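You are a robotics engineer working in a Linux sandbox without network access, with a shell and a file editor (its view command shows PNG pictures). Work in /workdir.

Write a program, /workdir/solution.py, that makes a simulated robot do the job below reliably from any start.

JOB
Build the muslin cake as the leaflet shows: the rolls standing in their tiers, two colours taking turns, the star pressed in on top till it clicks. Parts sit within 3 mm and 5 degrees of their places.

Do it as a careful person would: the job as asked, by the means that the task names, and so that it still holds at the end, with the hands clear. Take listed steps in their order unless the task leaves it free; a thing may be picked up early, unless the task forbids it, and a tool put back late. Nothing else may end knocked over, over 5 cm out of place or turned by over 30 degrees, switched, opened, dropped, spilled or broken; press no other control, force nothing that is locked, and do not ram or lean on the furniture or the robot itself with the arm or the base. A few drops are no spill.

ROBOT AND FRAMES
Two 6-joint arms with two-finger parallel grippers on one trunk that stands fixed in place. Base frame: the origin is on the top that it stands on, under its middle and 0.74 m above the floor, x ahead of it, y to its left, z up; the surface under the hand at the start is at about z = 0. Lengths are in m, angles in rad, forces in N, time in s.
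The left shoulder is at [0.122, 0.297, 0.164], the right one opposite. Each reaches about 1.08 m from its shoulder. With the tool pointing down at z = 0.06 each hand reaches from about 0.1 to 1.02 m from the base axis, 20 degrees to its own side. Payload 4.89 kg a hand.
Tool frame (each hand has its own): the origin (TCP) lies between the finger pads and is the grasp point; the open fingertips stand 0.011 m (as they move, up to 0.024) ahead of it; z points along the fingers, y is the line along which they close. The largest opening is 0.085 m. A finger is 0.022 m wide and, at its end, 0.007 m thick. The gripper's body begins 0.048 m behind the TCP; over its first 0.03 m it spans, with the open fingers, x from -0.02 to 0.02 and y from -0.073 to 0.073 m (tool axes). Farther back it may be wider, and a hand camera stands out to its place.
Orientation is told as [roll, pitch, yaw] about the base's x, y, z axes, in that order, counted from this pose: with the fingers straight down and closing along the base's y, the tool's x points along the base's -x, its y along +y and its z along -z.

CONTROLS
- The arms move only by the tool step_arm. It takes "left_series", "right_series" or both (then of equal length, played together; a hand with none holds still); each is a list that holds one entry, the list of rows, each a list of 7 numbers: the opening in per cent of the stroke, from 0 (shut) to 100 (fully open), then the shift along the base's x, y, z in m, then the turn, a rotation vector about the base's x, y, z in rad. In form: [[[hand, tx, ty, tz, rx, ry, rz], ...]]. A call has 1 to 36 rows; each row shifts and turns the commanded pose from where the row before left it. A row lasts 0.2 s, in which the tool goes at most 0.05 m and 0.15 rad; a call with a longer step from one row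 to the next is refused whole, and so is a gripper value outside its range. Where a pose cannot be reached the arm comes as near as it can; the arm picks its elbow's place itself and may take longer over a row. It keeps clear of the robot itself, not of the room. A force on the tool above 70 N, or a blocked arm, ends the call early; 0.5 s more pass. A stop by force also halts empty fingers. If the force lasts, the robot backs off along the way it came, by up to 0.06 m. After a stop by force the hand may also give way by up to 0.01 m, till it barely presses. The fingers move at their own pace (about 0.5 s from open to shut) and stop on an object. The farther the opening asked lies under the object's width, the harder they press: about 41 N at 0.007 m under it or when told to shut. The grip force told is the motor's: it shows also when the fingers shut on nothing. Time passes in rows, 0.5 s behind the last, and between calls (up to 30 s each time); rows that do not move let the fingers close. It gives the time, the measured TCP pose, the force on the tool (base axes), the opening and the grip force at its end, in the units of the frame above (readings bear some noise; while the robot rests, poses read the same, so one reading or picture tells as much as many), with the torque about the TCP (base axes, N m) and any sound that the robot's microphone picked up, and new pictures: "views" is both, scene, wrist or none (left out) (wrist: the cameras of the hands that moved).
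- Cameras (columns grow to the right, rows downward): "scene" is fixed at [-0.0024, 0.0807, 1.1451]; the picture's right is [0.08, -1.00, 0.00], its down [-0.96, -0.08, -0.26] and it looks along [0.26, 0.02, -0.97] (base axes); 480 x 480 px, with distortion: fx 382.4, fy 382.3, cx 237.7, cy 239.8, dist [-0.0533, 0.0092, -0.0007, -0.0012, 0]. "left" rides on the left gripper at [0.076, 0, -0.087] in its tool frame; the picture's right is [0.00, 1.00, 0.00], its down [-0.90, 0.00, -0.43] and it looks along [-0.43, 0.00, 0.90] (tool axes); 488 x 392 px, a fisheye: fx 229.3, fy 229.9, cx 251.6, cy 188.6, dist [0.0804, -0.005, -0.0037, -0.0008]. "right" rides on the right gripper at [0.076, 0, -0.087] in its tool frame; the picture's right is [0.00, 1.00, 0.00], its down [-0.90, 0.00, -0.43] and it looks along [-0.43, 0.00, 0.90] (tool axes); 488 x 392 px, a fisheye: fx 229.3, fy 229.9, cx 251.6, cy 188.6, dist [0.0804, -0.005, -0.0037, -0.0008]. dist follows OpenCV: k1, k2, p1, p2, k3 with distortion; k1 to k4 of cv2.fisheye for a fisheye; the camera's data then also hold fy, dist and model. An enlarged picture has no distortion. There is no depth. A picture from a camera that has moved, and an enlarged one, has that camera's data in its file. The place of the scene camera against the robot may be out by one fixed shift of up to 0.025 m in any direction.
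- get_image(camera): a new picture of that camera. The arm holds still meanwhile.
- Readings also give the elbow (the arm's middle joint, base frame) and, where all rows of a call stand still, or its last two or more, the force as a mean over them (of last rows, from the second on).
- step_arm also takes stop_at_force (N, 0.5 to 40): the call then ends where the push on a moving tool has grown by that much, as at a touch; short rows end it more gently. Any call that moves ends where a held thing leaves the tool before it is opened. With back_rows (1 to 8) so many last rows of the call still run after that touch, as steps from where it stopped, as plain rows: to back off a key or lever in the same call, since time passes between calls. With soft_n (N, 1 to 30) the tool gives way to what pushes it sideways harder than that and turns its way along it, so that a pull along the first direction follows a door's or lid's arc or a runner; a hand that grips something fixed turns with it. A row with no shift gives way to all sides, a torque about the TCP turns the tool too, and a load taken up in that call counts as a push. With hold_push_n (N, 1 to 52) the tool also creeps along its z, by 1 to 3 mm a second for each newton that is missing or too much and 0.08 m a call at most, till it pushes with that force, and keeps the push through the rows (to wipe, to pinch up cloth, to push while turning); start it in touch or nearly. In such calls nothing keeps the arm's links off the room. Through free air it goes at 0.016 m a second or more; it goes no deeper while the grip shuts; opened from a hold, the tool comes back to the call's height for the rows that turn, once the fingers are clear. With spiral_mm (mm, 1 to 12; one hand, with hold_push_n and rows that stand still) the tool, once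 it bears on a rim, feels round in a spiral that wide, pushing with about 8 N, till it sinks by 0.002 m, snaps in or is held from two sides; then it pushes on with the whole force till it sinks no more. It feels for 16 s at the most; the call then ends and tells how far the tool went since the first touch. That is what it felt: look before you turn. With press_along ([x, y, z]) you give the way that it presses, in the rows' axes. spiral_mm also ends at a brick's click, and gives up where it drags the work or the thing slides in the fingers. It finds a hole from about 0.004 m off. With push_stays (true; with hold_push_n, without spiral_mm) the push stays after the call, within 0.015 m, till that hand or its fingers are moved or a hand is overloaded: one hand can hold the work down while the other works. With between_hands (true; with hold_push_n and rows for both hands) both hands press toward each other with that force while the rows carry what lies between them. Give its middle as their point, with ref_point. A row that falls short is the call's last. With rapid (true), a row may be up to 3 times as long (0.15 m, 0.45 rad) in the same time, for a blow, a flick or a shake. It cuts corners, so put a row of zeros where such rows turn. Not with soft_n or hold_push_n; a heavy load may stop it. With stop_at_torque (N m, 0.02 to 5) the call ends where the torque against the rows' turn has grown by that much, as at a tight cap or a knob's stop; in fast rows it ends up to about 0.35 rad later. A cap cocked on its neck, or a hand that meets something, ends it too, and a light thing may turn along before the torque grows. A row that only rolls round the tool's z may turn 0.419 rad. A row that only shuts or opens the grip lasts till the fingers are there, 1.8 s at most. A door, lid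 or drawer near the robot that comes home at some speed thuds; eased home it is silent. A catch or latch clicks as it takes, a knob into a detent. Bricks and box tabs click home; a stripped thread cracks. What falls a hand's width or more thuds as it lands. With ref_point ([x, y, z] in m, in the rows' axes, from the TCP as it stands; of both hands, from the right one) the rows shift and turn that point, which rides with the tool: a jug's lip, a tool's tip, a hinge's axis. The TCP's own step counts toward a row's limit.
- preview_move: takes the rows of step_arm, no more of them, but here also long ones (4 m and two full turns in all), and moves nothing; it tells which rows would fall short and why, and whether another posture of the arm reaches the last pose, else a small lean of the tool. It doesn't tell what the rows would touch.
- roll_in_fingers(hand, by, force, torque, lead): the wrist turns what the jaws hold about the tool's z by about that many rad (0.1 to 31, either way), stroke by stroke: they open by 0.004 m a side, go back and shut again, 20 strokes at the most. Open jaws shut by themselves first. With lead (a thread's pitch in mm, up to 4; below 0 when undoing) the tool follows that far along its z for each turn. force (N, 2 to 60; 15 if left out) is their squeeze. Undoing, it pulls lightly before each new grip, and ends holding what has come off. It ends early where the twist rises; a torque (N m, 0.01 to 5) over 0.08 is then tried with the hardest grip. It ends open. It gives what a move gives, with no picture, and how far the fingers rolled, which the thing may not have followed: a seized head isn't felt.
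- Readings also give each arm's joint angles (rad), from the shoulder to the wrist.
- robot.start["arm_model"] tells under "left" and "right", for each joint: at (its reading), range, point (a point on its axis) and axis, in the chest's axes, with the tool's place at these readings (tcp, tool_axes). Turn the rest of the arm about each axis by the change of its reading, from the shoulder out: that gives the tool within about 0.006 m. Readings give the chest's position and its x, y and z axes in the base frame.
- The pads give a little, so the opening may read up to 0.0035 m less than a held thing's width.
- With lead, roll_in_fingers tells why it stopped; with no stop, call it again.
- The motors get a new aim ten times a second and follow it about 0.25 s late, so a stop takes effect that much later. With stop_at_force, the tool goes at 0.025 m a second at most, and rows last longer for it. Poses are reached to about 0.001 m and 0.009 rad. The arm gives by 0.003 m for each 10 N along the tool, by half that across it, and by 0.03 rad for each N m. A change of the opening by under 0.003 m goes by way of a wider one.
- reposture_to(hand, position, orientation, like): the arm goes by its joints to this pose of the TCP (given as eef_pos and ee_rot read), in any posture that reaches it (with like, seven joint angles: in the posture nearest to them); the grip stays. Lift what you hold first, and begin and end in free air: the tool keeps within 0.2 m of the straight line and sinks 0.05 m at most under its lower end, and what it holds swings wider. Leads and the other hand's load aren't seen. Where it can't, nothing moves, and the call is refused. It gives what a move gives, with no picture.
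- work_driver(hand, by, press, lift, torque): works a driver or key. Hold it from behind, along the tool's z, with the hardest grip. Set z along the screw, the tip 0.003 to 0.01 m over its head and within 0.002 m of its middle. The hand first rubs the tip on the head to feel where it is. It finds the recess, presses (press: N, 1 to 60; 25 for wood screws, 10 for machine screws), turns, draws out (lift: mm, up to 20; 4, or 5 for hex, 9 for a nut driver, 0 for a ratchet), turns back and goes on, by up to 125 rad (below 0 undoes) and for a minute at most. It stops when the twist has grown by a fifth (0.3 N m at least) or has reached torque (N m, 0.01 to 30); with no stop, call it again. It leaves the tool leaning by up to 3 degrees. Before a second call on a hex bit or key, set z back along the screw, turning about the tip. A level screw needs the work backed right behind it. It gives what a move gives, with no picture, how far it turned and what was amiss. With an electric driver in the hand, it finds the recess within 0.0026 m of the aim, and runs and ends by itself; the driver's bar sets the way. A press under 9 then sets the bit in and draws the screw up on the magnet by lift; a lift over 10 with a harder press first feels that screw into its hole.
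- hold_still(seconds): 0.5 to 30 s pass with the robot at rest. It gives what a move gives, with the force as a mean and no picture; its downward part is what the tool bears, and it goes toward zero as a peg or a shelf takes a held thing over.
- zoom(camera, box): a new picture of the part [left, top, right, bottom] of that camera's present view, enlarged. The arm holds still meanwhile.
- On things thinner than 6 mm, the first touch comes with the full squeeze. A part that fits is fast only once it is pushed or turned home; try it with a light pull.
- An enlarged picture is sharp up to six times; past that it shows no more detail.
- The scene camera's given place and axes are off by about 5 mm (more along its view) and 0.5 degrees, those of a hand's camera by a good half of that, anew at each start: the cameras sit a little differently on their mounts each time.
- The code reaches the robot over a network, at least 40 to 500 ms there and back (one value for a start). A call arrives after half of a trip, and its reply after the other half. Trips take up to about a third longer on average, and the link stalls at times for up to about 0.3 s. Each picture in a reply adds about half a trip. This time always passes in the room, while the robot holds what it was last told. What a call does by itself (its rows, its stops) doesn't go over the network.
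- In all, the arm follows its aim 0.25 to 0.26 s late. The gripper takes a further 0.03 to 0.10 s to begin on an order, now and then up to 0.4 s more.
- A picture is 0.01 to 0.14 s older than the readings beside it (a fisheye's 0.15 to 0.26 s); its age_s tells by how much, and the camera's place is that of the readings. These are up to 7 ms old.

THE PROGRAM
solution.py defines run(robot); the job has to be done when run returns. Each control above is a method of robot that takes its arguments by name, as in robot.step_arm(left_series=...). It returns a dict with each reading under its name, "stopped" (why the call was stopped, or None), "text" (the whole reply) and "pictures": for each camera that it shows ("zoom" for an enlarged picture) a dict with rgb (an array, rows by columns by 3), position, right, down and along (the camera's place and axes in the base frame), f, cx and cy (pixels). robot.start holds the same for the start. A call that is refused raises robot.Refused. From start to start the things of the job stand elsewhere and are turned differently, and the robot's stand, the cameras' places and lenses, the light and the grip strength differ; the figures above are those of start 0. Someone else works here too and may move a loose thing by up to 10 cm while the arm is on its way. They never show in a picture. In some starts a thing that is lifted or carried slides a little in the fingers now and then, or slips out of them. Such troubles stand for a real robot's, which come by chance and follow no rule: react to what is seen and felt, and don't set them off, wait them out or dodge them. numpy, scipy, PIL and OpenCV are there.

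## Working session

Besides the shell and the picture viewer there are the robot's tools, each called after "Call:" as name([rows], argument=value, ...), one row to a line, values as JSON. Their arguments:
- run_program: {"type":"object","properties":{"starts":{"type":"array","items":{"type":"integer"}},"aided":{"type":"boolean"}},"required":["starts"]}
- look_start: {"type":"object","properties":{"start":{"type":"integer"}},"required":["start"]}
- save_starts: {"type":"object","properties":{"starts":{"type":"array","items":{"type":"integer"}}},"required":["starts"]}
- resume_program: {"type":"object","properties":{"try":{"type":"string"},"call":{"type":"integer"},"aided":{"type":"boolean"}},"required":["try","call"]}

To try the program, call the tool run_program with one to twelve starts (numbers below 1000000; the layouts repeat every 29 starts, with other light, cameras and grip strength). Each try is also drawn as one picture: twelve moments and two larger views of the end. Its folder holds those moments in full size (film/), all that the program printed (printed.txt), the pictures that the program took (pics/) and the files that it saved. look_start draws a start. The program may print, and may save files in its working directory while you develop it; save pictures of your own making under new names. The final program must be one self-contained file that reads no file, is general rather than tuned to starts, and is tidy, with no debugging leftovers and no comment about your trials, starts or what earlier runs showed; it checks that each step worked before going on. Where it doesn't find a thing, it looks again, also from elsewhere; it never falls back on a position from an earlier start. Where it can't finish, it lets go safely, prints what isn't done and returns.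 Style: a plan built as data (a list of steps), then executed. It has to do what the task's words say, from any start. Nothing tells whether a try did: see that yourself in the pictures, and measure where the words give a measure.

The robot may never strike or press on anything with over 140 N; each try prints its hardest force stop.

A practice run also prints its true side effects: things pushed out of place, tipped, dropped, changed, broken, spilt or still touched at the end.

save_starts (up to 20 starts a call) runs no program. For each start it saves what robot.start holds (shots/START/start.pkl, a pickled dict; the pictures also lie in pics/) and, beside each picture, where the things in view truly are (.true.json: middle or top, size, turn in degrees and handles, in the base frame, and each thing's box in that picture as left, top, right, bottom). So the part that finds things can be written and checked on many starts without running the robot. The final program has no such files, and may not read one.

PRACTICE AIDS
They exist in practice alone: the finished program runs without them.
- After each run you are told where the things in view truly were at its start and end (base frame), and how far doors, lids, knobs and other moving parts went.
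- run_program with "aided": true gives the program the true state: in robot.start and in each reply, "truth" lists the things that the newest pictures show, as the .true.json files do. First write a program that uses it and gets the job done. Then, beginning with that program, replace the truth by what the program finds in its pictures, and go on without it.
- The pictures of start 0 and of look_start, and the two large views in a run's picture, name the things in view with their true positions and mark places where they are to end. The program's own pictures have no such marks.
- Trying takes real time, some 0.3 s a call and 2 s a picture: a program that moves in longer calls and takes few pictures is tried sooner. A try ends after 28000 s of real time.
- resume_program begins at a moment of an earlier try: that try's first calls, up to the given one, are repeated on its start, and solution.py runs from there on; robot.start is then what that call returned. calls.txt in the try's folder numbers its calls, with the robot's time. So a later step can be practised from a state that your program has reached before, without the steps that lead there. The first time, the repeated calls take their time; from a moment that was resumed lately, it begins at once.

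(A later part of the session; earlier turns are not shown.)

```bash
cd /workdir; wc -l src/*; cat build.sh mkdev.sh
```

```text
  217 src/10_body.py
  101 src/15_parts.py
  115 src/20_view.py
  130 src/30_scan.py
  241 src/40_fit.py
  167 src/50_arm.py
  164 src/60_room.py
  225 src/70_lookout.py
  609 src/80_builder.py
   38 src/90_plan.py
 2007 total
#!/bin/sh
cd /workdir && cat src/*.py > ${1:-lib.py}
#!/bin/sh
cd /workdir && ./build.sh && cat lib.py dev.py > solution.py && python3 -m pyflakes lib.py 2>/dev/null; python3 -c "import lib"
```

```bash
cd /workdir; cat src/10_body.py src/15_parts.py src/20_view.py
```

```text
"""Builds the muslin cake of the leaflet with two arms and their hand cameras."""
import itertools
from collections import Counter, namedtuple
from contextlib import suppress
from dataclasses import dataclass, replace
from functools import cache, cached_property

import cv2
import numpy as np
from scipy.ndimage import map_coordinates
from scipy.optimize import least_squares, minimize
from scipy.spatial.transform import Rotation
from scipy.stats.qmc import Halton

# ----------------------------------------------------------------- geometry

UP = np.array([0.0, 0.0, 1.0])
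FINGERS_DOWN = np.diag([-1.0, 1.0, -1.0])


class Setback(Exception):
    """Something did not go as meant; a new look at the place is due before the next try."""

    def __init__(self, reason, place=None):
        super().__init__(reason)
        self.place = place


def wrap(angle):
    return (angle + np.pi) % (2 * np.pi) - np.pi


def heading(angle):
    return np.array([np.cos(angle), np.sin(angle), 0.0])


def bearing(vector):
    return np.arctan2(vector[1], vector[0])


def apart(a, b):
    """Distance in the plane of the table."""
    return np.hypot(a[0] - b[0], a[1] - b[1])


def turn(rotvec):
    return cv2.Rodrigues(np.asarray(rotvec, float))[0]


def turn_between(old, new):
    return Rotation.from_matrix(new @ old.T).as_rotvec()


def across(axis):
    """Two directions square to an axis and to each other."""
    first = np.cross([0.0, 1.0, 0.0] if abs(axis[2]) > 0.7 else UP, axis)
    first /= np.linalg.norm(first)
    return first, np.cross(axis, first)


def circle(centre, radius, axis=UP, count=90):
    angle = np.linspace(0, 2 * np.pi, count, endpoint=False)[:, None]
    u, v = across(axis)
    return centre + radius * (np.cos(angle) * u + np.sin(angle) * v)


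class Pose(namedtuple("Pose", "p yaw lean", defaults=(0.0,))):
    """Tool pose: fingers down, leaned about the closing line, then turned about the vertical."""

    @property
    def axes(self):
        c, s, cl, sl = np.cos(self.yaw), np.sin(self.yaw), np.cos(self.lean), np.sin(self.lean)
        return np.array([[-c * cl, -s, -c * sl], [-s * cl, c, -s * sl], [sl, 0.0, -cl]])

    def shifted(self, by):
        return self._replace(p=self.p + by)

    def backed(self, by):
        return self.shifted(-by * self.axes[:, 2])

    def at_height(self, z):
        return self._replace(p=np.array([self.p[0], self.p[1], z]))


def pose_with(local, world, yaw, lean=0.0):
    """The pose that brings a point of the tool frame to a point of the room."""
    return Pose(np.asarray(world) - Pose(0, yaw, lean).axes @ local, yaw, lean)


# ---------------------------------------------------------------- the robot

STROKE = 0.0853
CAMERA = np.array([0.076, 0.0, -0.087])
CAMERA_DIP = 0.445
UPPER_ARM, FOREARM, SIDESTEP, WRIST, HAND = 0.425, 0.392, 0.134, 0.1, 0.242
UNDER_SHOULDER = 0.077
WIDE_BERTH, NARROW_BERTH, LINK_BERTH = 0.022, 0.0015, 0.023


def fingertip(opening):
    """How far the fingertips stand ahead of the TCP."""
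    return np.sqrt(0.0572 ** 2 - (opening / 2 - 0.005) ** 2) - 0.033


def balls(a, b, radius, count):
    """A rod as a row of balls (x, y, z, radius)."""
    a, b = np.asarray(a, float), np.asarray(b, float)
    return np.c_[a + np.linspace(0, 1, count)[:, None] * (b - a), np.full(count, radius)]


@cache
def hand_balls(opening):
    """Gripper and camera in the tool frame."""
    half, tip = opening / 2, fingertip(opening)
    rods = [balls([0, 0, -0.088], [0, 0, -0.14], 0.04, 3),
            balls([0.04, 0, -0.11], [0.082, 0, -0.1], 0.024, 3)]
    for s in (-1, 1):
        for x in (-0.0075, 0.0, 0.0075):
            rods.append(balls([x, s * (half + 0.0035), tip - 0.0035],
                              [x, s * (half + 0.0035), tip - 0.034], 0.004, 4))
        for x in (-0.004, 0.004):
            rods.append(balls([x, s * (half + 0.0075), tip - 0.013],
                              [x, s * (half + 0.0075), tip - 0.034], 0.007, 3))
        rods.append(balls([0, s * (half + 0.014), tip - 0.05],
                          [0, s * (0.045 + half / 3), -0.068], 0.016, 3))
    return np.vstack(rods)


def carried(local, pose):
    return np.c_[pose.p + local[:, :3] @ pose.axes.T, local[:, 3]]


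def ball_gap(a, b):
    distance = np.linalg.norm(a[:, None, :3] - b[None, :, :3], axis=2)
    return (distance - a[:, None, 3] - b[None, :, 3]).min()


def pillar_gap(a, pillars):
    """Least gap between balls and upright cylinders (x, y, radius, top)."""
    out = np.hypot(a[:, None, 0] - pillars[:, 0], a[:, None, 1] - pillars[:, 1]) - pillars[:, 2]
    over = a[:, None, 2] - pillars[:, 3]
    return (np.hypot(np.maximum(out, 0), np.maximum(over, 0)) - a[:, None, 3]).min()


MAST = np.vstack([balls([0, 0, 0.01], [0, 0, 0.1], 0.052, 4),
                  balls([0.045, 0, 0.11], [-0.11, 0, 0.11], 0.036, 6),
                  balls([-0.01, 0, 0.14], [-0.28, 0, 1.0], 0.03, 24)])


class Kinematics:
    """One arm in its working posture: elbow up, hand beyond the wrist."""

    def __init__(self, start, name):
        self.side = 1.0 if name == "right" else -1.0
        self.base = np.add(start["chest position"], start["arm_model"][name]["point"][0])
        self.limits = np.array(start["arm_model"][name]["range"])
        self.column = balls(self.base * [1, 1, 0.1], self.base, 0.066, 4)

    def facing(self, p):
        """Bearing of the arm's plane when the wrist is over p."""
        offset = np.arcsin(SIDESTEP / max(apart(p, self.base), SIDESTEP))
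        return bearing(p - self.base) - self.side * offset

    def facing_in(self, pose):
        return wrap(self.facing(pose.p - HAND * pose.axes[:, 2]))

    def shoulder(self, facing):
        """The shoulder's housing, which stands out sideways low over the table."""
        aside = self.side * heading(facing + np.pi / 2)
        return balls(self.base + 0.07 * aside, self.base + 0.15 * aside, 0.064, 3)

    def swivel(self, start, pillars):
        """How far the arm can turn either way from a bearing before its shoulder comes near these pillars."""
        pillars, ends = np.reshape(pillars, (-1, 4)), [-np.pi, np.pi]
        pillars = pillars[np.hypot(*(pillars[:, :2] - self.base[:2]).T) - pillars[:, 2] < 0.214 + LINK_BERTH]
        for end, step in enumerate((-0.03, 0.03)) if len(pillars) else ():
            facing, least = start, min(LINK_BERTH, pillar_gap(self.shoulder(start), pillars) - 0.0005)
            while abs(facing) < np.pi and pillar_gap(self.shoulder(facing + step), pillars) > least:
                facing += step
            ends[end] = facing + step / 3
        return ends

    def ahead(self, facing, reach, z):
        """The point that lies so far out along the arm's plane."""
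        aside = self.side * SIDESTEP * heading(facing + np.pi / 2)
        return self.base * [1, 1, 0] + reach * heading(facing) + aside + z * UP

    def links(self, pose):
        """Balls round the arm (near links, far links), or None where it cannot take the pose."""
        across, _, along = pose.axes.T
        last = pose.p - HAND * along
        if apart(last, self.base) < SIDESTEP + 0.03:
            return None
        facing = wrap(self.facing(last))
        out, aside = heading(facing), self.side * heading(facing + np.pi / 2)
        pitch = np.arctan2(-along @ out, -along[2])
        forward = np.cos(pitch) * out - np.sin(pitch) * UP
        wrist = last - WRIST * forward - 0.127 * aside
        r, h = (wrist - self.base) @ out, wrist[2] - self.base[2]
        bend = (r * r + h * h - UPPER_ARM ** 2 - FOREARM ** 2) / (2 * UPPER_ARM * FOREARM)
        if not -0.955 < bend < 0.96 or abs(along @ aside) > 0.9:
            return None
        bend = np.arccos(bend)
        lift = np.arctan2(r, h) - np.arctan2(FOREARM * np.sin(bend), UPPER_ARM + FOREARM * np.cos(bend))
        roll = np.arctan2(self.side * across @ np.cross(along, forward), -across @ forward)
        joints = np.array([self.side * facing, lift, bend, lift + bend - pitch, -roll])
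        low, high = self.limits[[0, 1, 3, 4, 6]].T
        if (joints < low + 0.08).any() or (joints > high - 0.08).any():
            return None
        elbow = self.base + UPPER_ARM * (np.sin(lift) * out + np.cos(lift) * UP)
        near = np.vstack([self.shoulder(facing), balls(self.base + 0.138 * aside, elbow + 0.138 * aside, 0.056, 9)[1:]])
        far = np.vstack([balls(wrist - 0.02 * aside, wrist + 0.127 * aside, 0.044, 4),
                         balls(last - 0.12 * forward, last, 0.044, 4),
                         balls(last - 0.02 * along, last + 0.1 * along, 0.044, 4),
                         balls(elbow + 0.15 * aside, elbow, 0.062, 4),
                         balls(elbow, wrist, 0.046, 9)[1:-1]])
        return near, far


# ---------------------------------------------------------------- the parts

Roll = namedtuple("Roll", "name radius height grip_depth")
Tray = namedtuple("Tray", "name radius height floor rim_in rim_out rim_top post post_top grip_depth")
Star = namedtuple("Star", "name radius height middle notch thickness span peg rest droop grip_depth point_depth")

MUSLIN = Roll("muslin", 0.022, 0.075, 0.024)
CLOTH = Roll("face cloth", 0.0165, 0.058, 0.022)
SOCK = Roll("sock", 0.0135, 0.044, 0.017)
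BOARD = Tray("board", 0.096, 0.118, 0.024, 0.0685, 0.0715, 0.056, 0.0225, 0.1005, 0.024)
WIDE = Tray("wide tier", 0.0555, 0.0805, 0.0042, 0.052, 0.055, 0.03, 0.017, 0.0635, 0.024)
NARROW = Tray("narrow tier", 0.0425, 0.05, 0.004, 0.0388, 0.0418, 0.0247, 0.01, 0.05, 0.024)
STAR = Star("star", 0.0253, 0.079, 0.0536, 0.0135, 0.01, 0.048, 0.013, 0.0066, 0.065, 0.038, 0.0284)
# Radius, lower and upper end of the star's peg, collar and stalk.
STEM = [(0.005, 0.0, 0.013), (0.009, 0.013, 0.017), (0.0038, 0.017, 0.04)]

KIT = [(BOARD, "wood", 1), (WIDE, "wood", 1), (NARROW, "wood", 1), (STAR, "gold", 1),
       (MUSLIN, "blue", 3), (MUSLIN, "white", 3), (CLOTH, "yellow", 3), (CLOTH, "green", 3),
       (SOCK, "pink", 5)]


@dataclass(eq=False)
class Thing:
    """A part in the room: the middle of its foot, the way its axis points and, of the star, the way its plate runs."""
    shape: tuple
    colour: str
    foot: np.ndarray
    axis: np.ndarray
    score: float = 0.0
    side: tuple = (1.0, 0.0, 0.0)
    sure: bool = False

    def __str__(self):
        return f"{self.colour} {self.shape.name}" if isinstance(self.shape, Roll) else self.shape.name

    def along(self, height):
        return self.foot + height * self.axis

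    @property
    def middle(self):
        return self.along(STAR.middle if self.shape is STAR else self.shape.height / 2)

    @property
    def top(self):
        return self.along(self.shape.height)

    @property
    def upright(self):
        return self.axis[2] > 0.8

    @property
    def kind(self):
        return self.shape, self.colour

    def moved(self, by):
        return replace(self, foot=self.foot + by)

    def laid(self, angle):
        """The part lying on the table with its top towards this bearing. The star's collar props its foot up."""
        rest, droop = (STAR.rest, STAR.droop) if self.shape is STAR else (self.shape.radius, 0.0)
        laid = replace(self, axis=heading(angle) * np.cos(droop) - UP * np.sin(droop), side=heading(angle + np.pi / 2))
        return laid.moved(self.middle * [1, 1, 0] + rest * UP - laid.middle)

    def stood(self):
        """The part standing on the table where it is."""
        return replace(self, foot=self.middle * [1, 1, 0], axis=UP)

    def overlaps(self, other):
        return apart(self.middle, other.middle) < 0.8 * (self.shape.radius + other.shape.radius)

    def drums(self):
        """The cylinders (radius, top) that it is made of, from its foot up."""
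        shape = self.shape
        if isinstance(shape, Tray):
            return [(shape.radius, shape.floor), (shape.rim_out, shape.rim_top),
                    (shape.post, shape.post_top), (0.005, shape.height)]
        return [(shape.radius, shape.height)]

    def balls(self):
        """Its surface, roughly."""
        centres = np.vstack([circle(self.along(height), radius - 0.009, self.axis, 10)
                             for radius, top in self.drums()[:3] for height in (0.009, top - 0.009)])
        return np.c_[centres, np.full(len(centres), 0.01)]

    def seen_from(self, p, axes):
        """The same part in the frame that has this origin and these axes."""
        return replace(self, foot=(self.foot - p) @ axes, axis=self.axis @ axes, side=self.side @ axes)

    def held_in(self, p, axes):
        """The part, told in the frame that has this origin and these axes, as it stands in the room."""
        return replace(self, foot=p + axes @ self.foot, axis=axes @ self.axis, side=axes @ self.side)

    def pillars(self):
        """Upright cylinders (x, y, radius, top) that contain it."""
        shape = self.shape
        if self.upright:
            return [[*self.middle[:2], radius, self.foot[2] + top] for radius, top in self.drums()]
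        points = [self.along(share * shape.height) for share in (0.2, 0.5, 0.8)]
        return [[x, y, shape.radius + 0.002, z + shape.radius] for x, y, z in points]


# ----------------------------------------------------------------- pictures

# Hue angle, strength and spread of each colour in the plane of log colour ratios.
HUES = {"blue": (-2.21, 0.58, 0.35), "green": (2.64, 0.41, 0.4), "pink": (0.15, 0.45, 0.45),
        "yellow": (1.42, 1.0, 0.2), "gold": (1.34, 1.0, 0.2), "wood": (1.14, 0.5, 0.2)}


def blur(image, sigma):
    return cv2.GaussianBlur(image, (0, 0), sigma)


class View:
    """A picture with its camera. mount corrects the camera's place, tint its colour cast;
    the robot's balls and the parts given may hide what lies behind them."""

    def __init__(self, picture, mount=np.zeros(6), tint=np.ones(3), robot=(), parts=()):
        self.picture, self.tint, self.robot, self.parts = picture, tint, robot, parts
        self.rgb = picture["rgb"]
        given = np.column_stack([picture["right"], picture["down"], picture["along"]])
        self.centre = picture["position"] + given @ mount[:3]
        self.axes = given @ turn(mount[3:])
        self.focal = np.array([picture["f"], picture.get("fy", picture["f"])])
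        self.middle = np.array([picture["cx"], picture["cy"]])
        self.fisheye = picture.get("model") == "fisheye"

    def pixels(self, points):
        q = (np.asarray(points) - self.centre) @ self.axes
        if not self.fisheye:
            return self.middle + self.focal * q[..., :2] / np.maximum(q[..., 2:], 1e-3)
        r = np.hypot(q[..., 0], q[..., 1])[..., None] + 1e-9
        angle = np.minimum(np.arctan2(r, q[..., 2:]), 1.5)
        angle = angle * np.polyval([*self.picture["dist"][::-1], 1], angle * angle)
        return self.middle + self.focal * q[..., :2] * angle / r

    def sample(self, image, points):
        """The image's values where these points show; beyond its edge the edge goes on."""
        uv = self.pixels(points)
        return map_coordinates(image, [uv[..., 1], uv[..., 0]], order=1, mode="nearest")

    def metres_per_pixel(self, point):
        return np.linalg.norm(point - self.centre) / self.focal[0]

    @cached_property
    def depth(self):
        """How far each pixel sees before something hides the rest."""
        height, width = self.rgb.shape[:2]
        depth = np.full((height, width), 9.0, np.float32)
        if self.fisheye:
            v, u = np.mgrid[:height, :width]
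            depth[np.hypot(u - self.middle[0], v - self.middle[1]) > 1.06 * self.focal[0]] = 0
        lumps = []
        for *centre, radius in self.robot:
            ray = centre - self.centre
            distance = np.linalg.norm(ray)
            if ray @ self.axes[:, 2] > 0.2 * distance and distance > 1.3 * radius:
                radius = radius / np.sqrt(1 - (radius / distance) ** 2) + 0.002
                lumps.append((distance, circle(centre, radius, ray / distance, 14)))
        for part in self.parts:
            for radius, top in part.drums():
                outline = np.vstack([circle(part.along(height), radius, part.axis, 24) for height in (0, top)])
                lumps.append((np.linalg.norm(part.along(top) - self.centre) + 0.015, outline))
        for distance, outline in sorted(lumps, key=lambda lump: -lump[0]):
            cv2.fillConvexPoly(depth, cv2.convexHull(self.pixels(outline).round().astype(np.int32)), distance)
        return depth

    def sees(self, points):
        uv = self.pixels(points)
        depth = map_coordinates(self.depth, [uv[..., 1], uv[..., 0]], order=0)
        return depth > np.linalg.norm(points - self.centre, axis=-1)

    @cached_property
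    def light(self):
        return np.log(self.rgb.astype(np.float32).mean(2) + 8)

    @cached_property
    def warmth(self):
        return (self.rgb / self.tint).astype(np.float32) @ np.float32([1.0, 0.3, -1.0]) / 128

    @cached_property
    def chroma(self):
        """Hue angle and strength of each pixel."""
        r, g, b = np.moveaxis(np.log((self.rgb + 8.0) / self.tint).astype(np.float32), 2, 0)
        return np.arctan2((r + g) / 2 - b, r - g), np.hypot((r + g) / 2 - b, r - g)

    def likeness(self, colour):
        """How much each pixel shows this colour, from 0 to 1."""
        angle, strength = self.chroma
        if colour in HUES:
            hue, full, spread = HUES[colour]
            return np.clip(2.5 * strength / full - 0.7, 0, 1) * np.exp(-(wrap(angle - hue) / spread) ** 4)
        if colour == "white":
            plain = np.clip(2.5 - cv2.dilate(blur(strength, 1), np.ones((2, 2))) / 0.1, 0, 1)
            pale = np.clip((cv2.erode(self.light, np.ones((3, 3))) - 4.2) / 0.3, 0, 1)
            texture = blur(abs(blur(self.light, 0.6) - blur(self.light, 1.5)), 1.5)
            grain = np.percentile(texture, 25)
            wound = pale * np.clip((texture - 1.5 * grain) / (2 * grain + 0.008), 0, 1)
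            ground = np.log(cv2.medianBlur(self.rgb.mean(2).astype(np.uint8), 61) + 8.0)
            bright = np.clip((cv2.dilate(self.light, np.ones((2, 2))) - ground) / 0.12, 0, 1)
            return plain * np.minimum(0.85 * wound + 0.55 * bright, 1)
        if colour == "rim":
            ridge = cv2.morphologyEx(self.light, cv2.MORPH_TOPHAT, np.ones((5, 5)))
            return np.clip(2 - strength / 0.25, 0, 1) * np.clip(ridge / 0.12, 0, 1)
        if colour == "print":
            return np.clip(blur(self.light, 1.2) - blur(self.light, 4), -0.1, 0.1) * 10
        return np.maximum(np.clip(strength / 0.15 - 1, 0, 1), np.clip(4.6 - self.light, 0, 0.3) / 0.3)

    def colour_at(self, points):
        """Which of the rolls' colours these points show."""
        r, g, b = (np.log((np.median(self.sample(self.rgb[..., c], points)) + 8.0) / self.tint[c]) for c in range(3))
        shade = complex(r - g, (r + g) / 2 - b)
        shades = {name: HUES[name][1] * np.exp(1j * HUES[name][0]) for name in ("blue", "green", "pink", "yellow")}
        shades["white"] = 0
        return min(shades, key=lambda name: abs(shades[name] - shade))
```

```bash
cd /workdir; cat src/30_scan.py src/40_fit.py
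```

```text
# ------------------------------------------------ finding things on the table

CELL = 0.0025
LEAFLET_WIDTH, LEAFLET_LENGTH, LEAFLET_SLOPE = 0.42, 0.3, np.radians(60)


def table_tint(views):
    """The colour cast of one camera, taken from the grey table."""
    x, y = np.mgrid[0.0:0.55:0.01, -0.7:0.9:0.01]
    points = np.stack([x, y, 0 * x], -1).reshape(-1, 3)
    shades = np.vstack([np.column_stack([view.sample(view.rgb[..., c], points[view.sees(points)]) + 8.0
                                         for c in range(3)]) for view in views])
    return np.median(shades / shades.mean(1, keepdims=True), axis=0)


class Scan:
    """Several pictures laid over each other on level planes above a part of the table."""

    def __init__(self, views, low, high):
        self.views = views
        cells = 4 * np.ceil(np.subtract(high, low)[:2] / (4 * CELL)).astype(int)
        self.x, self.y = np.reshape(low[:2], (2, 1, 1)) + CELL * np.indices(cells)
        self.colour, self.images, self.planes = None, [], {}

    def unfold(self, colour, grid):
        """Each view's likeness over a flat grid of points, with the weight that it deserves."""
        coarse = cv2.resize(grid, None, fx=0.25, fy=0.25, interpolation=cv2.INTER_AREA)
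        if colour != self.colour:
            self.colour, self.images = colour, [view.likeness(colour).astype(np.float32) for view in self.views]
        for view, image in zip(self.views, self.images):
            uv, distance = (cv2.resize(values.astype(np.float32), grid.shape[1::-1])
                            for values in (view.pixels(coarse), np.linalg.norm(coarse - view.centre, axis=-1)))
            nearness = np.minimum(0.4 / distance, 1)
            weight = (cv2.remap(view.depth, uv, None, cv2.INTER_NEAREST) > distance) * nearness ** 2 * nearness
            yield cv2.remap(image, uv, None, cv2.INTER_LINEAR), weight

    def level(self, z):
        return np.stack([self.x, self.y, np.full_like(self.x, z)], -1)

    def plane(self, colour, z, slack=1):
        """How well the views agree that this colour lies at this height."""
        if (colour, z) not in self.planes:
            total, weights = 0.0, 0.08
            for image, weight in self.unfold(colour, self.level(z)):
                total = total + weight * cv2.dilate(image, np.ones((slack, slack)))
                weights = weights + weight
            self.planes[colour, z] = (total / weights) ** 2
        return self.planes[colour, z]

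    def covers(self, point):
        """Whether the views could have shown a part at this point."""
        inside = (self.x.min() + 0.025 < point[0] < self.x.max() - 0.025
                  and self.y.min() + 0.025 < point[1] < self.y.max() - 0.025)
        return inside and sum(view.sees(point[None])[0] for view in self.views) >= 2

    @staticmethod
    def match(plane, outside, band=0.008, around=1.0):
        """Mean within a shape less the mean in a band round it; outside(x, y) is the distance from its edge."""
        distance = outside(*np.mgrid[-34:35, -34:35] * CELL)
        inner, outer = distance < 0, (distance > 0.003) & (distance < 0.003 + band)
        return cv2.filter2D(plane, -1, inner / inner.sum() - around * outer / outer.sum())

    def disc(self, colour, z, radius, around=1.0):
        return self.match(self.plane(colour, z), lambda x, y: np.hypot(x, y) - radius, around=around)

    def bar(self, colour, z, length, width):
        """The best match of a bar at any bearing, and that bearing."""
        angles = np.linspace(0, np.pi, 18, endpoint=False)
        scores = np.array([self.match(self.plane(colour, z), lambda x, y, a=a: np.maximum(
            abs(x * np.cos(a) + y * np.sin(a)) - length / 2,
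            abs(y * np.cos(a) - x * np.sin(a)) - width / 2)) for a in angles])
        return scores.max(0), angles[scores.argmax(0)]

    def peaks(self, score, least):
        best = (score >= cv2.dilate(score, np.ones((9, 9)))) & (score > least)
        return [((i, j), np.array([self.x[i, j], self.y[i, j], 0.0])) for i, j in np.argwhere(best)]

    def rolls(self, shape, colour):
        score = self.disc(colour, shape.height, shape.radius - 0.002)
        found = [Thing(shape, colour, p, UP, score[at]) for at, p in self.peaks(score, 0.2)]
        score, angle = self.bar(colour, 1.4 * shape.radius, shape.height - 0.003, 1.6 * shape.radius)
        return found + [Thing(shape, colour, p, UP, score[at] - 0.08).laid(angle[at])
                        for at, p in self.peaks(score, 0.25)]

    def trays(self, shape, colour):
        rim = self.match(self.plane("rim", shape.rim_top, slack=2),
                         lambda x, y: abs(np.hypot(x, y) - shape.rim_in - 0.0015) - 0.002, 0.005)
        post = self.disc(colour, shape.post_top - 0.006, shape.post, around=0.0)
        score = 1.6 * np.sqrt(np.maximum(rim, 0) * np.maximum(post, 0))
        return [Thing(shape, colour, p, UP, score[at]) for at, p in self.peaks(score, 0.25)]

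    def stars(self, shape, colour):
        score, angle = self.bar(colour, shape.middle + 0.006, 1.7 * shape.radius, 1.2 * shape.thickness)
        found = [Thing(shape, colour, p, UP, score[at], heading(angle[at])) for at, p in self.peaks(score, 0.2)]
        score = self.disc(colour, shape.thickness, shape.notch + 0.002)
        return found + [Thing(shape, colour, p, UP, score[at] - 0.08).laid(0.0) for at, p in self.peaks(score, 0.25)]

    def claims(self):
        """Everything that looks like a part, the likeliest first."""
        finders = {Roll: self.rolls, Tray: self.trays, Star: self.stars}
        claims = [thing for shape, colour, _ in KIT for thing in finders[type(shape)](shape, colour)]
        busy = self.plane("clutter", 0.01)
        for claim in claims:
            distance = np.hypot(self.x - claim.middle[0], self.y - claim.middle[1]) - claim.shape.radius
            claim.score -= 0.7 * max(busy[(distance > 0.01) & (distance < 0.035)].mean() - 0.15, 0)
        return sorted((claim for claim in claims if claim.score > 0.15), key=lambda claim: -claim.score)

    def clutter(self):
        """Low pillars over whatever is not bare table."""
        cells = self.level(0.01)[2::5, 2::5][cv2.blur(self.plane("clutter", 0.01), (5, 5))[2::5, 2::5] > 0.4]
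        return np.c_[cells[:, :2], np.tile([0.009, 0.04], (len(cells), 1))]

    def leaflets(self):
        """Where printed sheets lean: the middle of each one's lower edge."""
        up, y = np.mgrid[0.005:0.195:0.004, -1.2:1.198:0.004]
        edges, profiles = np.arange(0.4, 0.72, 0.005), []
        for edge in edges:
            grid = np.stack([edge + up * np.cos(LEAFLET_SLOPE), y, up * np.sin(LEAFLET_SLOPE)], -1)
            image, weight = np.array(list(self.unfold("print", grid))).transpose(1, 0, 2, 3)
            agreement = (image * weight).sum(0) ** 2 - ((image * weight) ** 2).sum(0)
            profiles.append((agreement / (weight.sum(0) ** 2 - (weight ** 2).sum(0) + 0.05)).mean(0))
        score = cv2.blur(np.array(profiles), (int(0.95 * LEAFLET_WIDTH / 0.004), 1))
        found = []
        while score.max() > 0.06:
            i, j = np.unravel_index(score.argmax(), score.shape)
            found.append(np.array([edges[i], y[0, j], score[i, j]]))
            score[:, abs(y[0] - y[0, j]) < LEAFLET_WIDTH] = 0
        return found


# --------------------------------------------------- measuring in close views

PITCH, GROOVE = 0.0041, 0.0011
GOOD_SPIRAL = 0.5
# The shift and turn of a camera on its mount that weigh as much as one edge point missed by a pixel.
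MOUNT_PLAY = np.repeat([0.001, 0.0017], 3)


def find_spiral(view, shape, near, axis=UP, reach=0.01):
    """The middle of a roll's wound end, in the plane through near, and how clearly it shows."""
    step = 0.0005
    size, spare = int((shape.radius - 0.003) / step), int(reach / step)
    u, v = across(axis)
    a, b = np.mgrid[-size - spare:size + spare + 1, -size - spare:size + spare + 1] * step
    grid = near + a[..., None] * u + b[..., None] * v
    image = view.sample(view.light, grid)
    image = np.clip(image - blur(image, 0.4 * PITCH / step), -0.4, 0.4) * view.sees(grid)
    a, b = np.mgrid[-size:size + 1, -size:size + 1] * step
    r = np.hypot(a, b)
    weight = ((r > 0.002) & (r < size * step)) / np.maximum(r, 0.005)
    weight /= weight.sum()

    def swept(values, kernel):
        return cv2.matchTemplate(values.astype(np.float32), kernel.astype(np.float32), cv2.TM_CCORR)

    phases = [2 * np.pi * r / PITCH + hand * np.arctan2(b, a) for hand in (1, -1)]
    wave = np.max([np.hypot(swept(image, weight * np.cos(phase)), swept(image, weight * np.sin(phase)))
                   for phase in phases], axis=0)
    score = wave / np.sqrt(swept(image ** 2, weight) / 2 + 1e-5)
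    i, j = 1 + np.array(np.unravel_index(score[1:-1, 1:-1].argmax(), np.subtract(score.shape, 2)))
    fine = [np.clip((c - a) / (4 * b - 2 * a - 2 * c + 1e-9), -1, 1)
            for a, b, c in (score[i - 1:i + 2, j], score[i, j - 1:j + 2])]
    return near + step * ((i - spare + fine[0]) * u + (j - spare + fine[1]) * v), score[i, j]


def fit_roll(view, roll, reach):
    """The roll whose top shows near that of the one given, with the same axis; or None."""
    near = roll.along(roll.shape.height - GROOVE)
    found, score = find_spiral(view, roll.shape, near, roll.axis, reach)
    if score < GOOD_SPIRAL or view.colour_at(circle(found, 0.6 * roll.shape.radius, roll.axis)) != roll.colour:
        return None
    return replace(roll, foot=roll.foot + found - near, score=score)


def fit_shifted_roll(view, roll, shifts):
    """The roll that shows where the one given would after sliding along its axis by about one of these shifts."""
    fits = [fit_roll(view, roll.moved(shift * roll.axis), 0.005) for shift in shifts]
    found = max(filter(None, fits), key=lambda fit: fit.score, default=None)
    if found:
        ray = found.top - view.centre
        slant = ray / (ray @ roll.axis) - roll.axis
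        shift = (found.top - roll.top) @ roll.axis - (found.top - roll.top) @ slant / (slant @ slant)
        return fit_roll(view, roll.moved(np.sign(shift) * max(abs(shift) - 0.0008, 0) * roll.axis), 0.005)
    return None


def fit_lying_roll(view, roll):
    """A roll that lies near the one given with an end towards the camera; or None."""
    shape, middle, towards = roll.shape, roll.laid(0.0).middle, bearing(view.centre - roll.middle)

    def end_at(angle, near, reach):
        point, score = find_spiral(view, shape, near, heading(angle), reach)
        ray = point - view.centre
        return score, angle, view.centre + ray * (shape.radius - view.centre[2]) / ray[2]

    def best(tries):
        return max(tries, key=lambda found: found[0])

    score, angle, end = best(end_at(angle, middle + (shape.height / 2 + depth) * heading(angle), 0.03)
                             for angle in towards + np.linspace(-0.8, 0.8, 9) for depth in (-0.018, 0, 0.018))
    for spread in (0.3, 0.1):
        score, angle, end = best([end_at(angle + change, end, 0.003) for change in np.linspace(-spread, spread, 9)])
    if score < GOOD_SPIRAL - 0.1 or view.colour_at(circle(end, 0.6 * shape.radius, heading(angle))) != roll.colour:
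        return None
    return replace(roll, foot=end - shape.height * heading(angle), axis=heading(angle), score=score)


def tray_outline(tray):
    """Points on the edges of a tray's rim and post, their outward directions, and which edge each lies on."""
    shape, outward = tray.shape, circle(np.zeros(3), 1.0, tray.axis)
    rings = [(shape.rim_out, shape.rim_top), (shape.rim_in, shape.rim_top), (shape.post, shape.post_top)]
    points = np.vstack([tray.along(height) + radius * outward for radius, height in rings])
    return points, np.tile(outward, (3, 1)), np.repeat(np.arange(3), len(outward))


def edge_contrast(view, points, outward, edge, width):
    """How strongly each point lies on its edge: the rim is paler, the post warmer than what borders it."""
    def fall(image):
        return view.sample(image, points - width * outward) - view.sample(image, points + width * outward)

    return np.where(edge == 2, fall(view.warmth), np.where(edge == 0, 1, -1) * fall(view.light))


def tray_edges(view, tray, reach):
    """Where the edges show within reach of the tray's outline: the outline's indices and the points."""
    points, outward, edge = tray_outline(tray)
    steps = np.linspace(-reach, reach, 41)[:, None, None]
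    contrast = blur(edge_contrast(view, points + steps * outward, outward, edge, 0.0005), 0.7)
    best = contrast.argmax(0)
    good = (contrast.max(0) > 0.04) & (best > 0) & (best < len(steps) - 1) & view.sees(points)
    return np.flatnonzero(good), (points + steps[best, 0] * outward)[good]


def edge_misses(view, tray, indices, pixels):
    """How far, in pixels, the tray's outline passes from the edges found."""
    points, outward, _ = tray_outline(tray)
    here = view.pixels(points[indices])
    tangent = view.pixels((points + 1e-4 * np.cross(tray.axis, outward))[indices]) - here
    miss = pixels - here
    return (miss[:, 0] * tangent[:, 1] - miss[:, 1] * tangent[:, 0]) / np.linalg.norm(tangent, axis=1)


def fit_tray(view, tray, reach, freedoms=2, post=0.4):
    """The tray that shows near the one given, with that share of its post's edge; or None.
    A third freedom is its height, two more are its tilt."""
    u, v = across(tray.axis)
    points, outward, edge = (values[::2] for values in tray_outline(tray))
    shifts = np.array([a * u + b * v for a, b in itertools.product(np.arange(-reach, reach + 1e-4, 0.0012), repeat=2)])
    moved = points + shifts[:, None]
    contrast = np.clip(edge_contrast(view, moved, outward, edge, 0.0014), -0.2, 0.2) * view.sees(moved)
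    tray = replace(tray, foot=tray.foot + shifts[contrast.sum(1).argmax()])

    def changed(by):
        rise, *tilt = np.pad(by, (0, 5 - freedoms))[2:]
        axis = turn(tilt[0] * u + tilt[1] * v) @ tray.axis
        return replace(tray, foot=tray.foot + by[0] * u + by[1] * v + rise * tray.axis, axis=axis)

    scale = view.metres_per_pixel(tray.top)
    for window in (0.003, 0.002, 0.0012):
        indices, found = tray_edges(view, tray, window)
        if len(indices) < 30:
            return None
        pixels = view.pixels(found)
        fit = least_squares(lambda by: edge_misses(view, changed(by), indices, pixels), np.zeros(freedoms),
                            loss="cauchy", f_scale=0.2 * window / scale, x_scale=1e-3)
        tray = changed(fit.x)
    points, _, edge = tray_outline(tray)
    close = np.bincount(edge[indices[abs(fit.fun) * scale < 0.0008]], minlength=3)
    seen = np.bincount(edge[view.sees(points)], minlength=3)
    score = close.sum() / seen.sum()
    return replace(tray, score=score) if score > 0.45 and close[2] >= post * seen[2] else None


def fit_mount(views, tray):
    """How a camera sits on its hand, from views of one tray; and the median miss in pixels."""
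    sights = []
    for view in views:
        found = fit_tray(view, tray, 0.018, freedoms=5)
        if found:
            indices, points = tray_edges(view, found, 0.001)
            sights.append((view.picture, indices, view.pixels(points)))
    if len(sights) < 3:
        return np.zeros(6), np.inf

    def misses(values):
        moved = replace(tray, foot=tray.foot + [*values[6:], 0])
        return np.concatenate([edge_misses(View(picture, values[:6]), moved, indices, pixels)
                               for picture, indices, pixels in sights])

    values = np.zeros(8)
    for soften in (np.array, np.arctan):
        values = least_squares(lambda at: np.r_[soften(misses(at)), at[:6] / MOUNT_PLAY], values, x_scale=1e-3).x
    return values[:6], np.median(abs(misses(values)))


def star_masks(view, star):
    """The pixels that the star's plate covers, and those that its stem does."""
    def filled(outlines, arrange):
        mask = np.zeros(view.rgb.shape[:2], np.uint8)
        for outline in outlines:
            cv2.fillPoly(mask, [arrange((view.pixels(outline) * 16).round().astype(np.int32))], 1, shift=4)
        return mask.astype(bool)

    angle = np.arange(10)[:, None] * np.pi / 5
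    corners = star.middle + np.tile([[STAR.radius], [STAR.notch]], (5, 1)) * (
        np.cos(angle) * star.axis + np.sin(angle) * star.side)
    front, back = (corners + side * STAR.thickness / 2 * np.cross(star.axis, star.side) for side in (1, -1))
    plate = filled([front, back] + [[front[i], front[i - 1], back[i - 1], back[i]] for i in range(10)], np.array)
    drums = [np.vstack([circle(star.along(z), radius, star.axis, 12) for z in ends]) for radius, *ends in STEM]
    return plate, filled(drums, cv2.convexHull) & ~plate


def match_star(views, changed, guesses, least):
    """Of the stars that changed makes from a few numbers, the one that the views show; or None."""
    guesses = np.array(list(guesses), float)
    near, golds, gains = changed(0 * guesses[0]), [view.likeness("gold") for view in views], []
    for view, gold in zip(views, golds):
        wood, seen = view.likeness("wood"), view.depth > np.linalg.norm(near.top - view.centre)
        gains.append([(2 * gold - 1) * seen, 2 * (wood - blur(wood, 12)) * seen])

    def misfit(by):
        return -sum(gain[mask].sum() for view, pair in zip(views, gains)
                    for gain, mask in zip(pair, star_masks(view, changed(by))))

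    by = min(guesses, key=misfit)
    for size in (4.0, 2.0, 0.7):
        simplex = by + size * np.eye(len(by) + 1, len(by), -1)
        by = minimize(misfit, by, method="Nelder-Mead", options=dict(initial_simplex=simplex, xatol=0.03, fatol=3)).x
    star, scores = changed(by), []
    for view, gold in zip(views, golds):
        plate, _ = star_masks(view, star)
        border = cv2.dilate(plate.astype(np.uint8), np.ones((19, 19))).astype(bool) & ~plate
        scores.append(gold[plate].mean() - gold[border].mean() if plate.any() else 0.0)
    return replace(star, score=np.mean(scores)) if np.mean(scores) > least else None


def fit_star(views, star):
    """The star that shows near the one given, with the same tilt; or None. Its height takes two views."""
    def changed(by):
        turned = star.held_in(np.zeros(3), turn(by[0] / 25 * UP))
        return turned.moved(star.middle + np.pad(by, (0, 4 - len(by)))[1:] / 1000 - turned.middle)

    turns, shifts = np.arange(-4, 4) * (9.8 if star.upright else 3.9), range(-12, 13, 6)
    found = match_star(views, changed, itertools.product(turns, shifts, shifts, *[[0]] * (len(views) > 1)), 0.7)
    return found if found and abs(found.foot[2] - star.foot[2]) < 0.008 else None


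def fit_shifted_star(view, star, axes):
    """The star in a hand with these axes, which may have slid along the fingers or tipped between them; or None."""
    def changed(by):
        turned = star.held_in(np.zeros(3), turn(sum(by[1:]) / 50 * axes[:, 1]))
        return turned.moved(star.middle + by[0] / 1000 * axes[:, 2] - turned.middle)

    slides = range(-12, 19, 3)
    found = match_star([view], changed, itertools.product(slides, range(-15, 16, 3)), 0.55)
    if found and found.axis @ star.axis > np.cos(0.045):
        return match_star([view], changed, zip(slides), 0.55)
    return found


def fit_lying_star(views, star):
    """The star that lies near the one given, its stem pointing whichever way; or None."""
    def stem(angle):
        laid = star.laid(angle)
        points = np.array([laid.along(height) for height in np.linspace(0.003, 0.03, 10)])
        return sum(view.sample(view.likeness("wood"), points).sum() for view in views)

    star = fit_star(views, star.laid(0.0))
    return star and fit_star(views, star.laid(max(bearing(star.axis) + np.arange(5) * 0.4 * np.pi, key=stem)))
```

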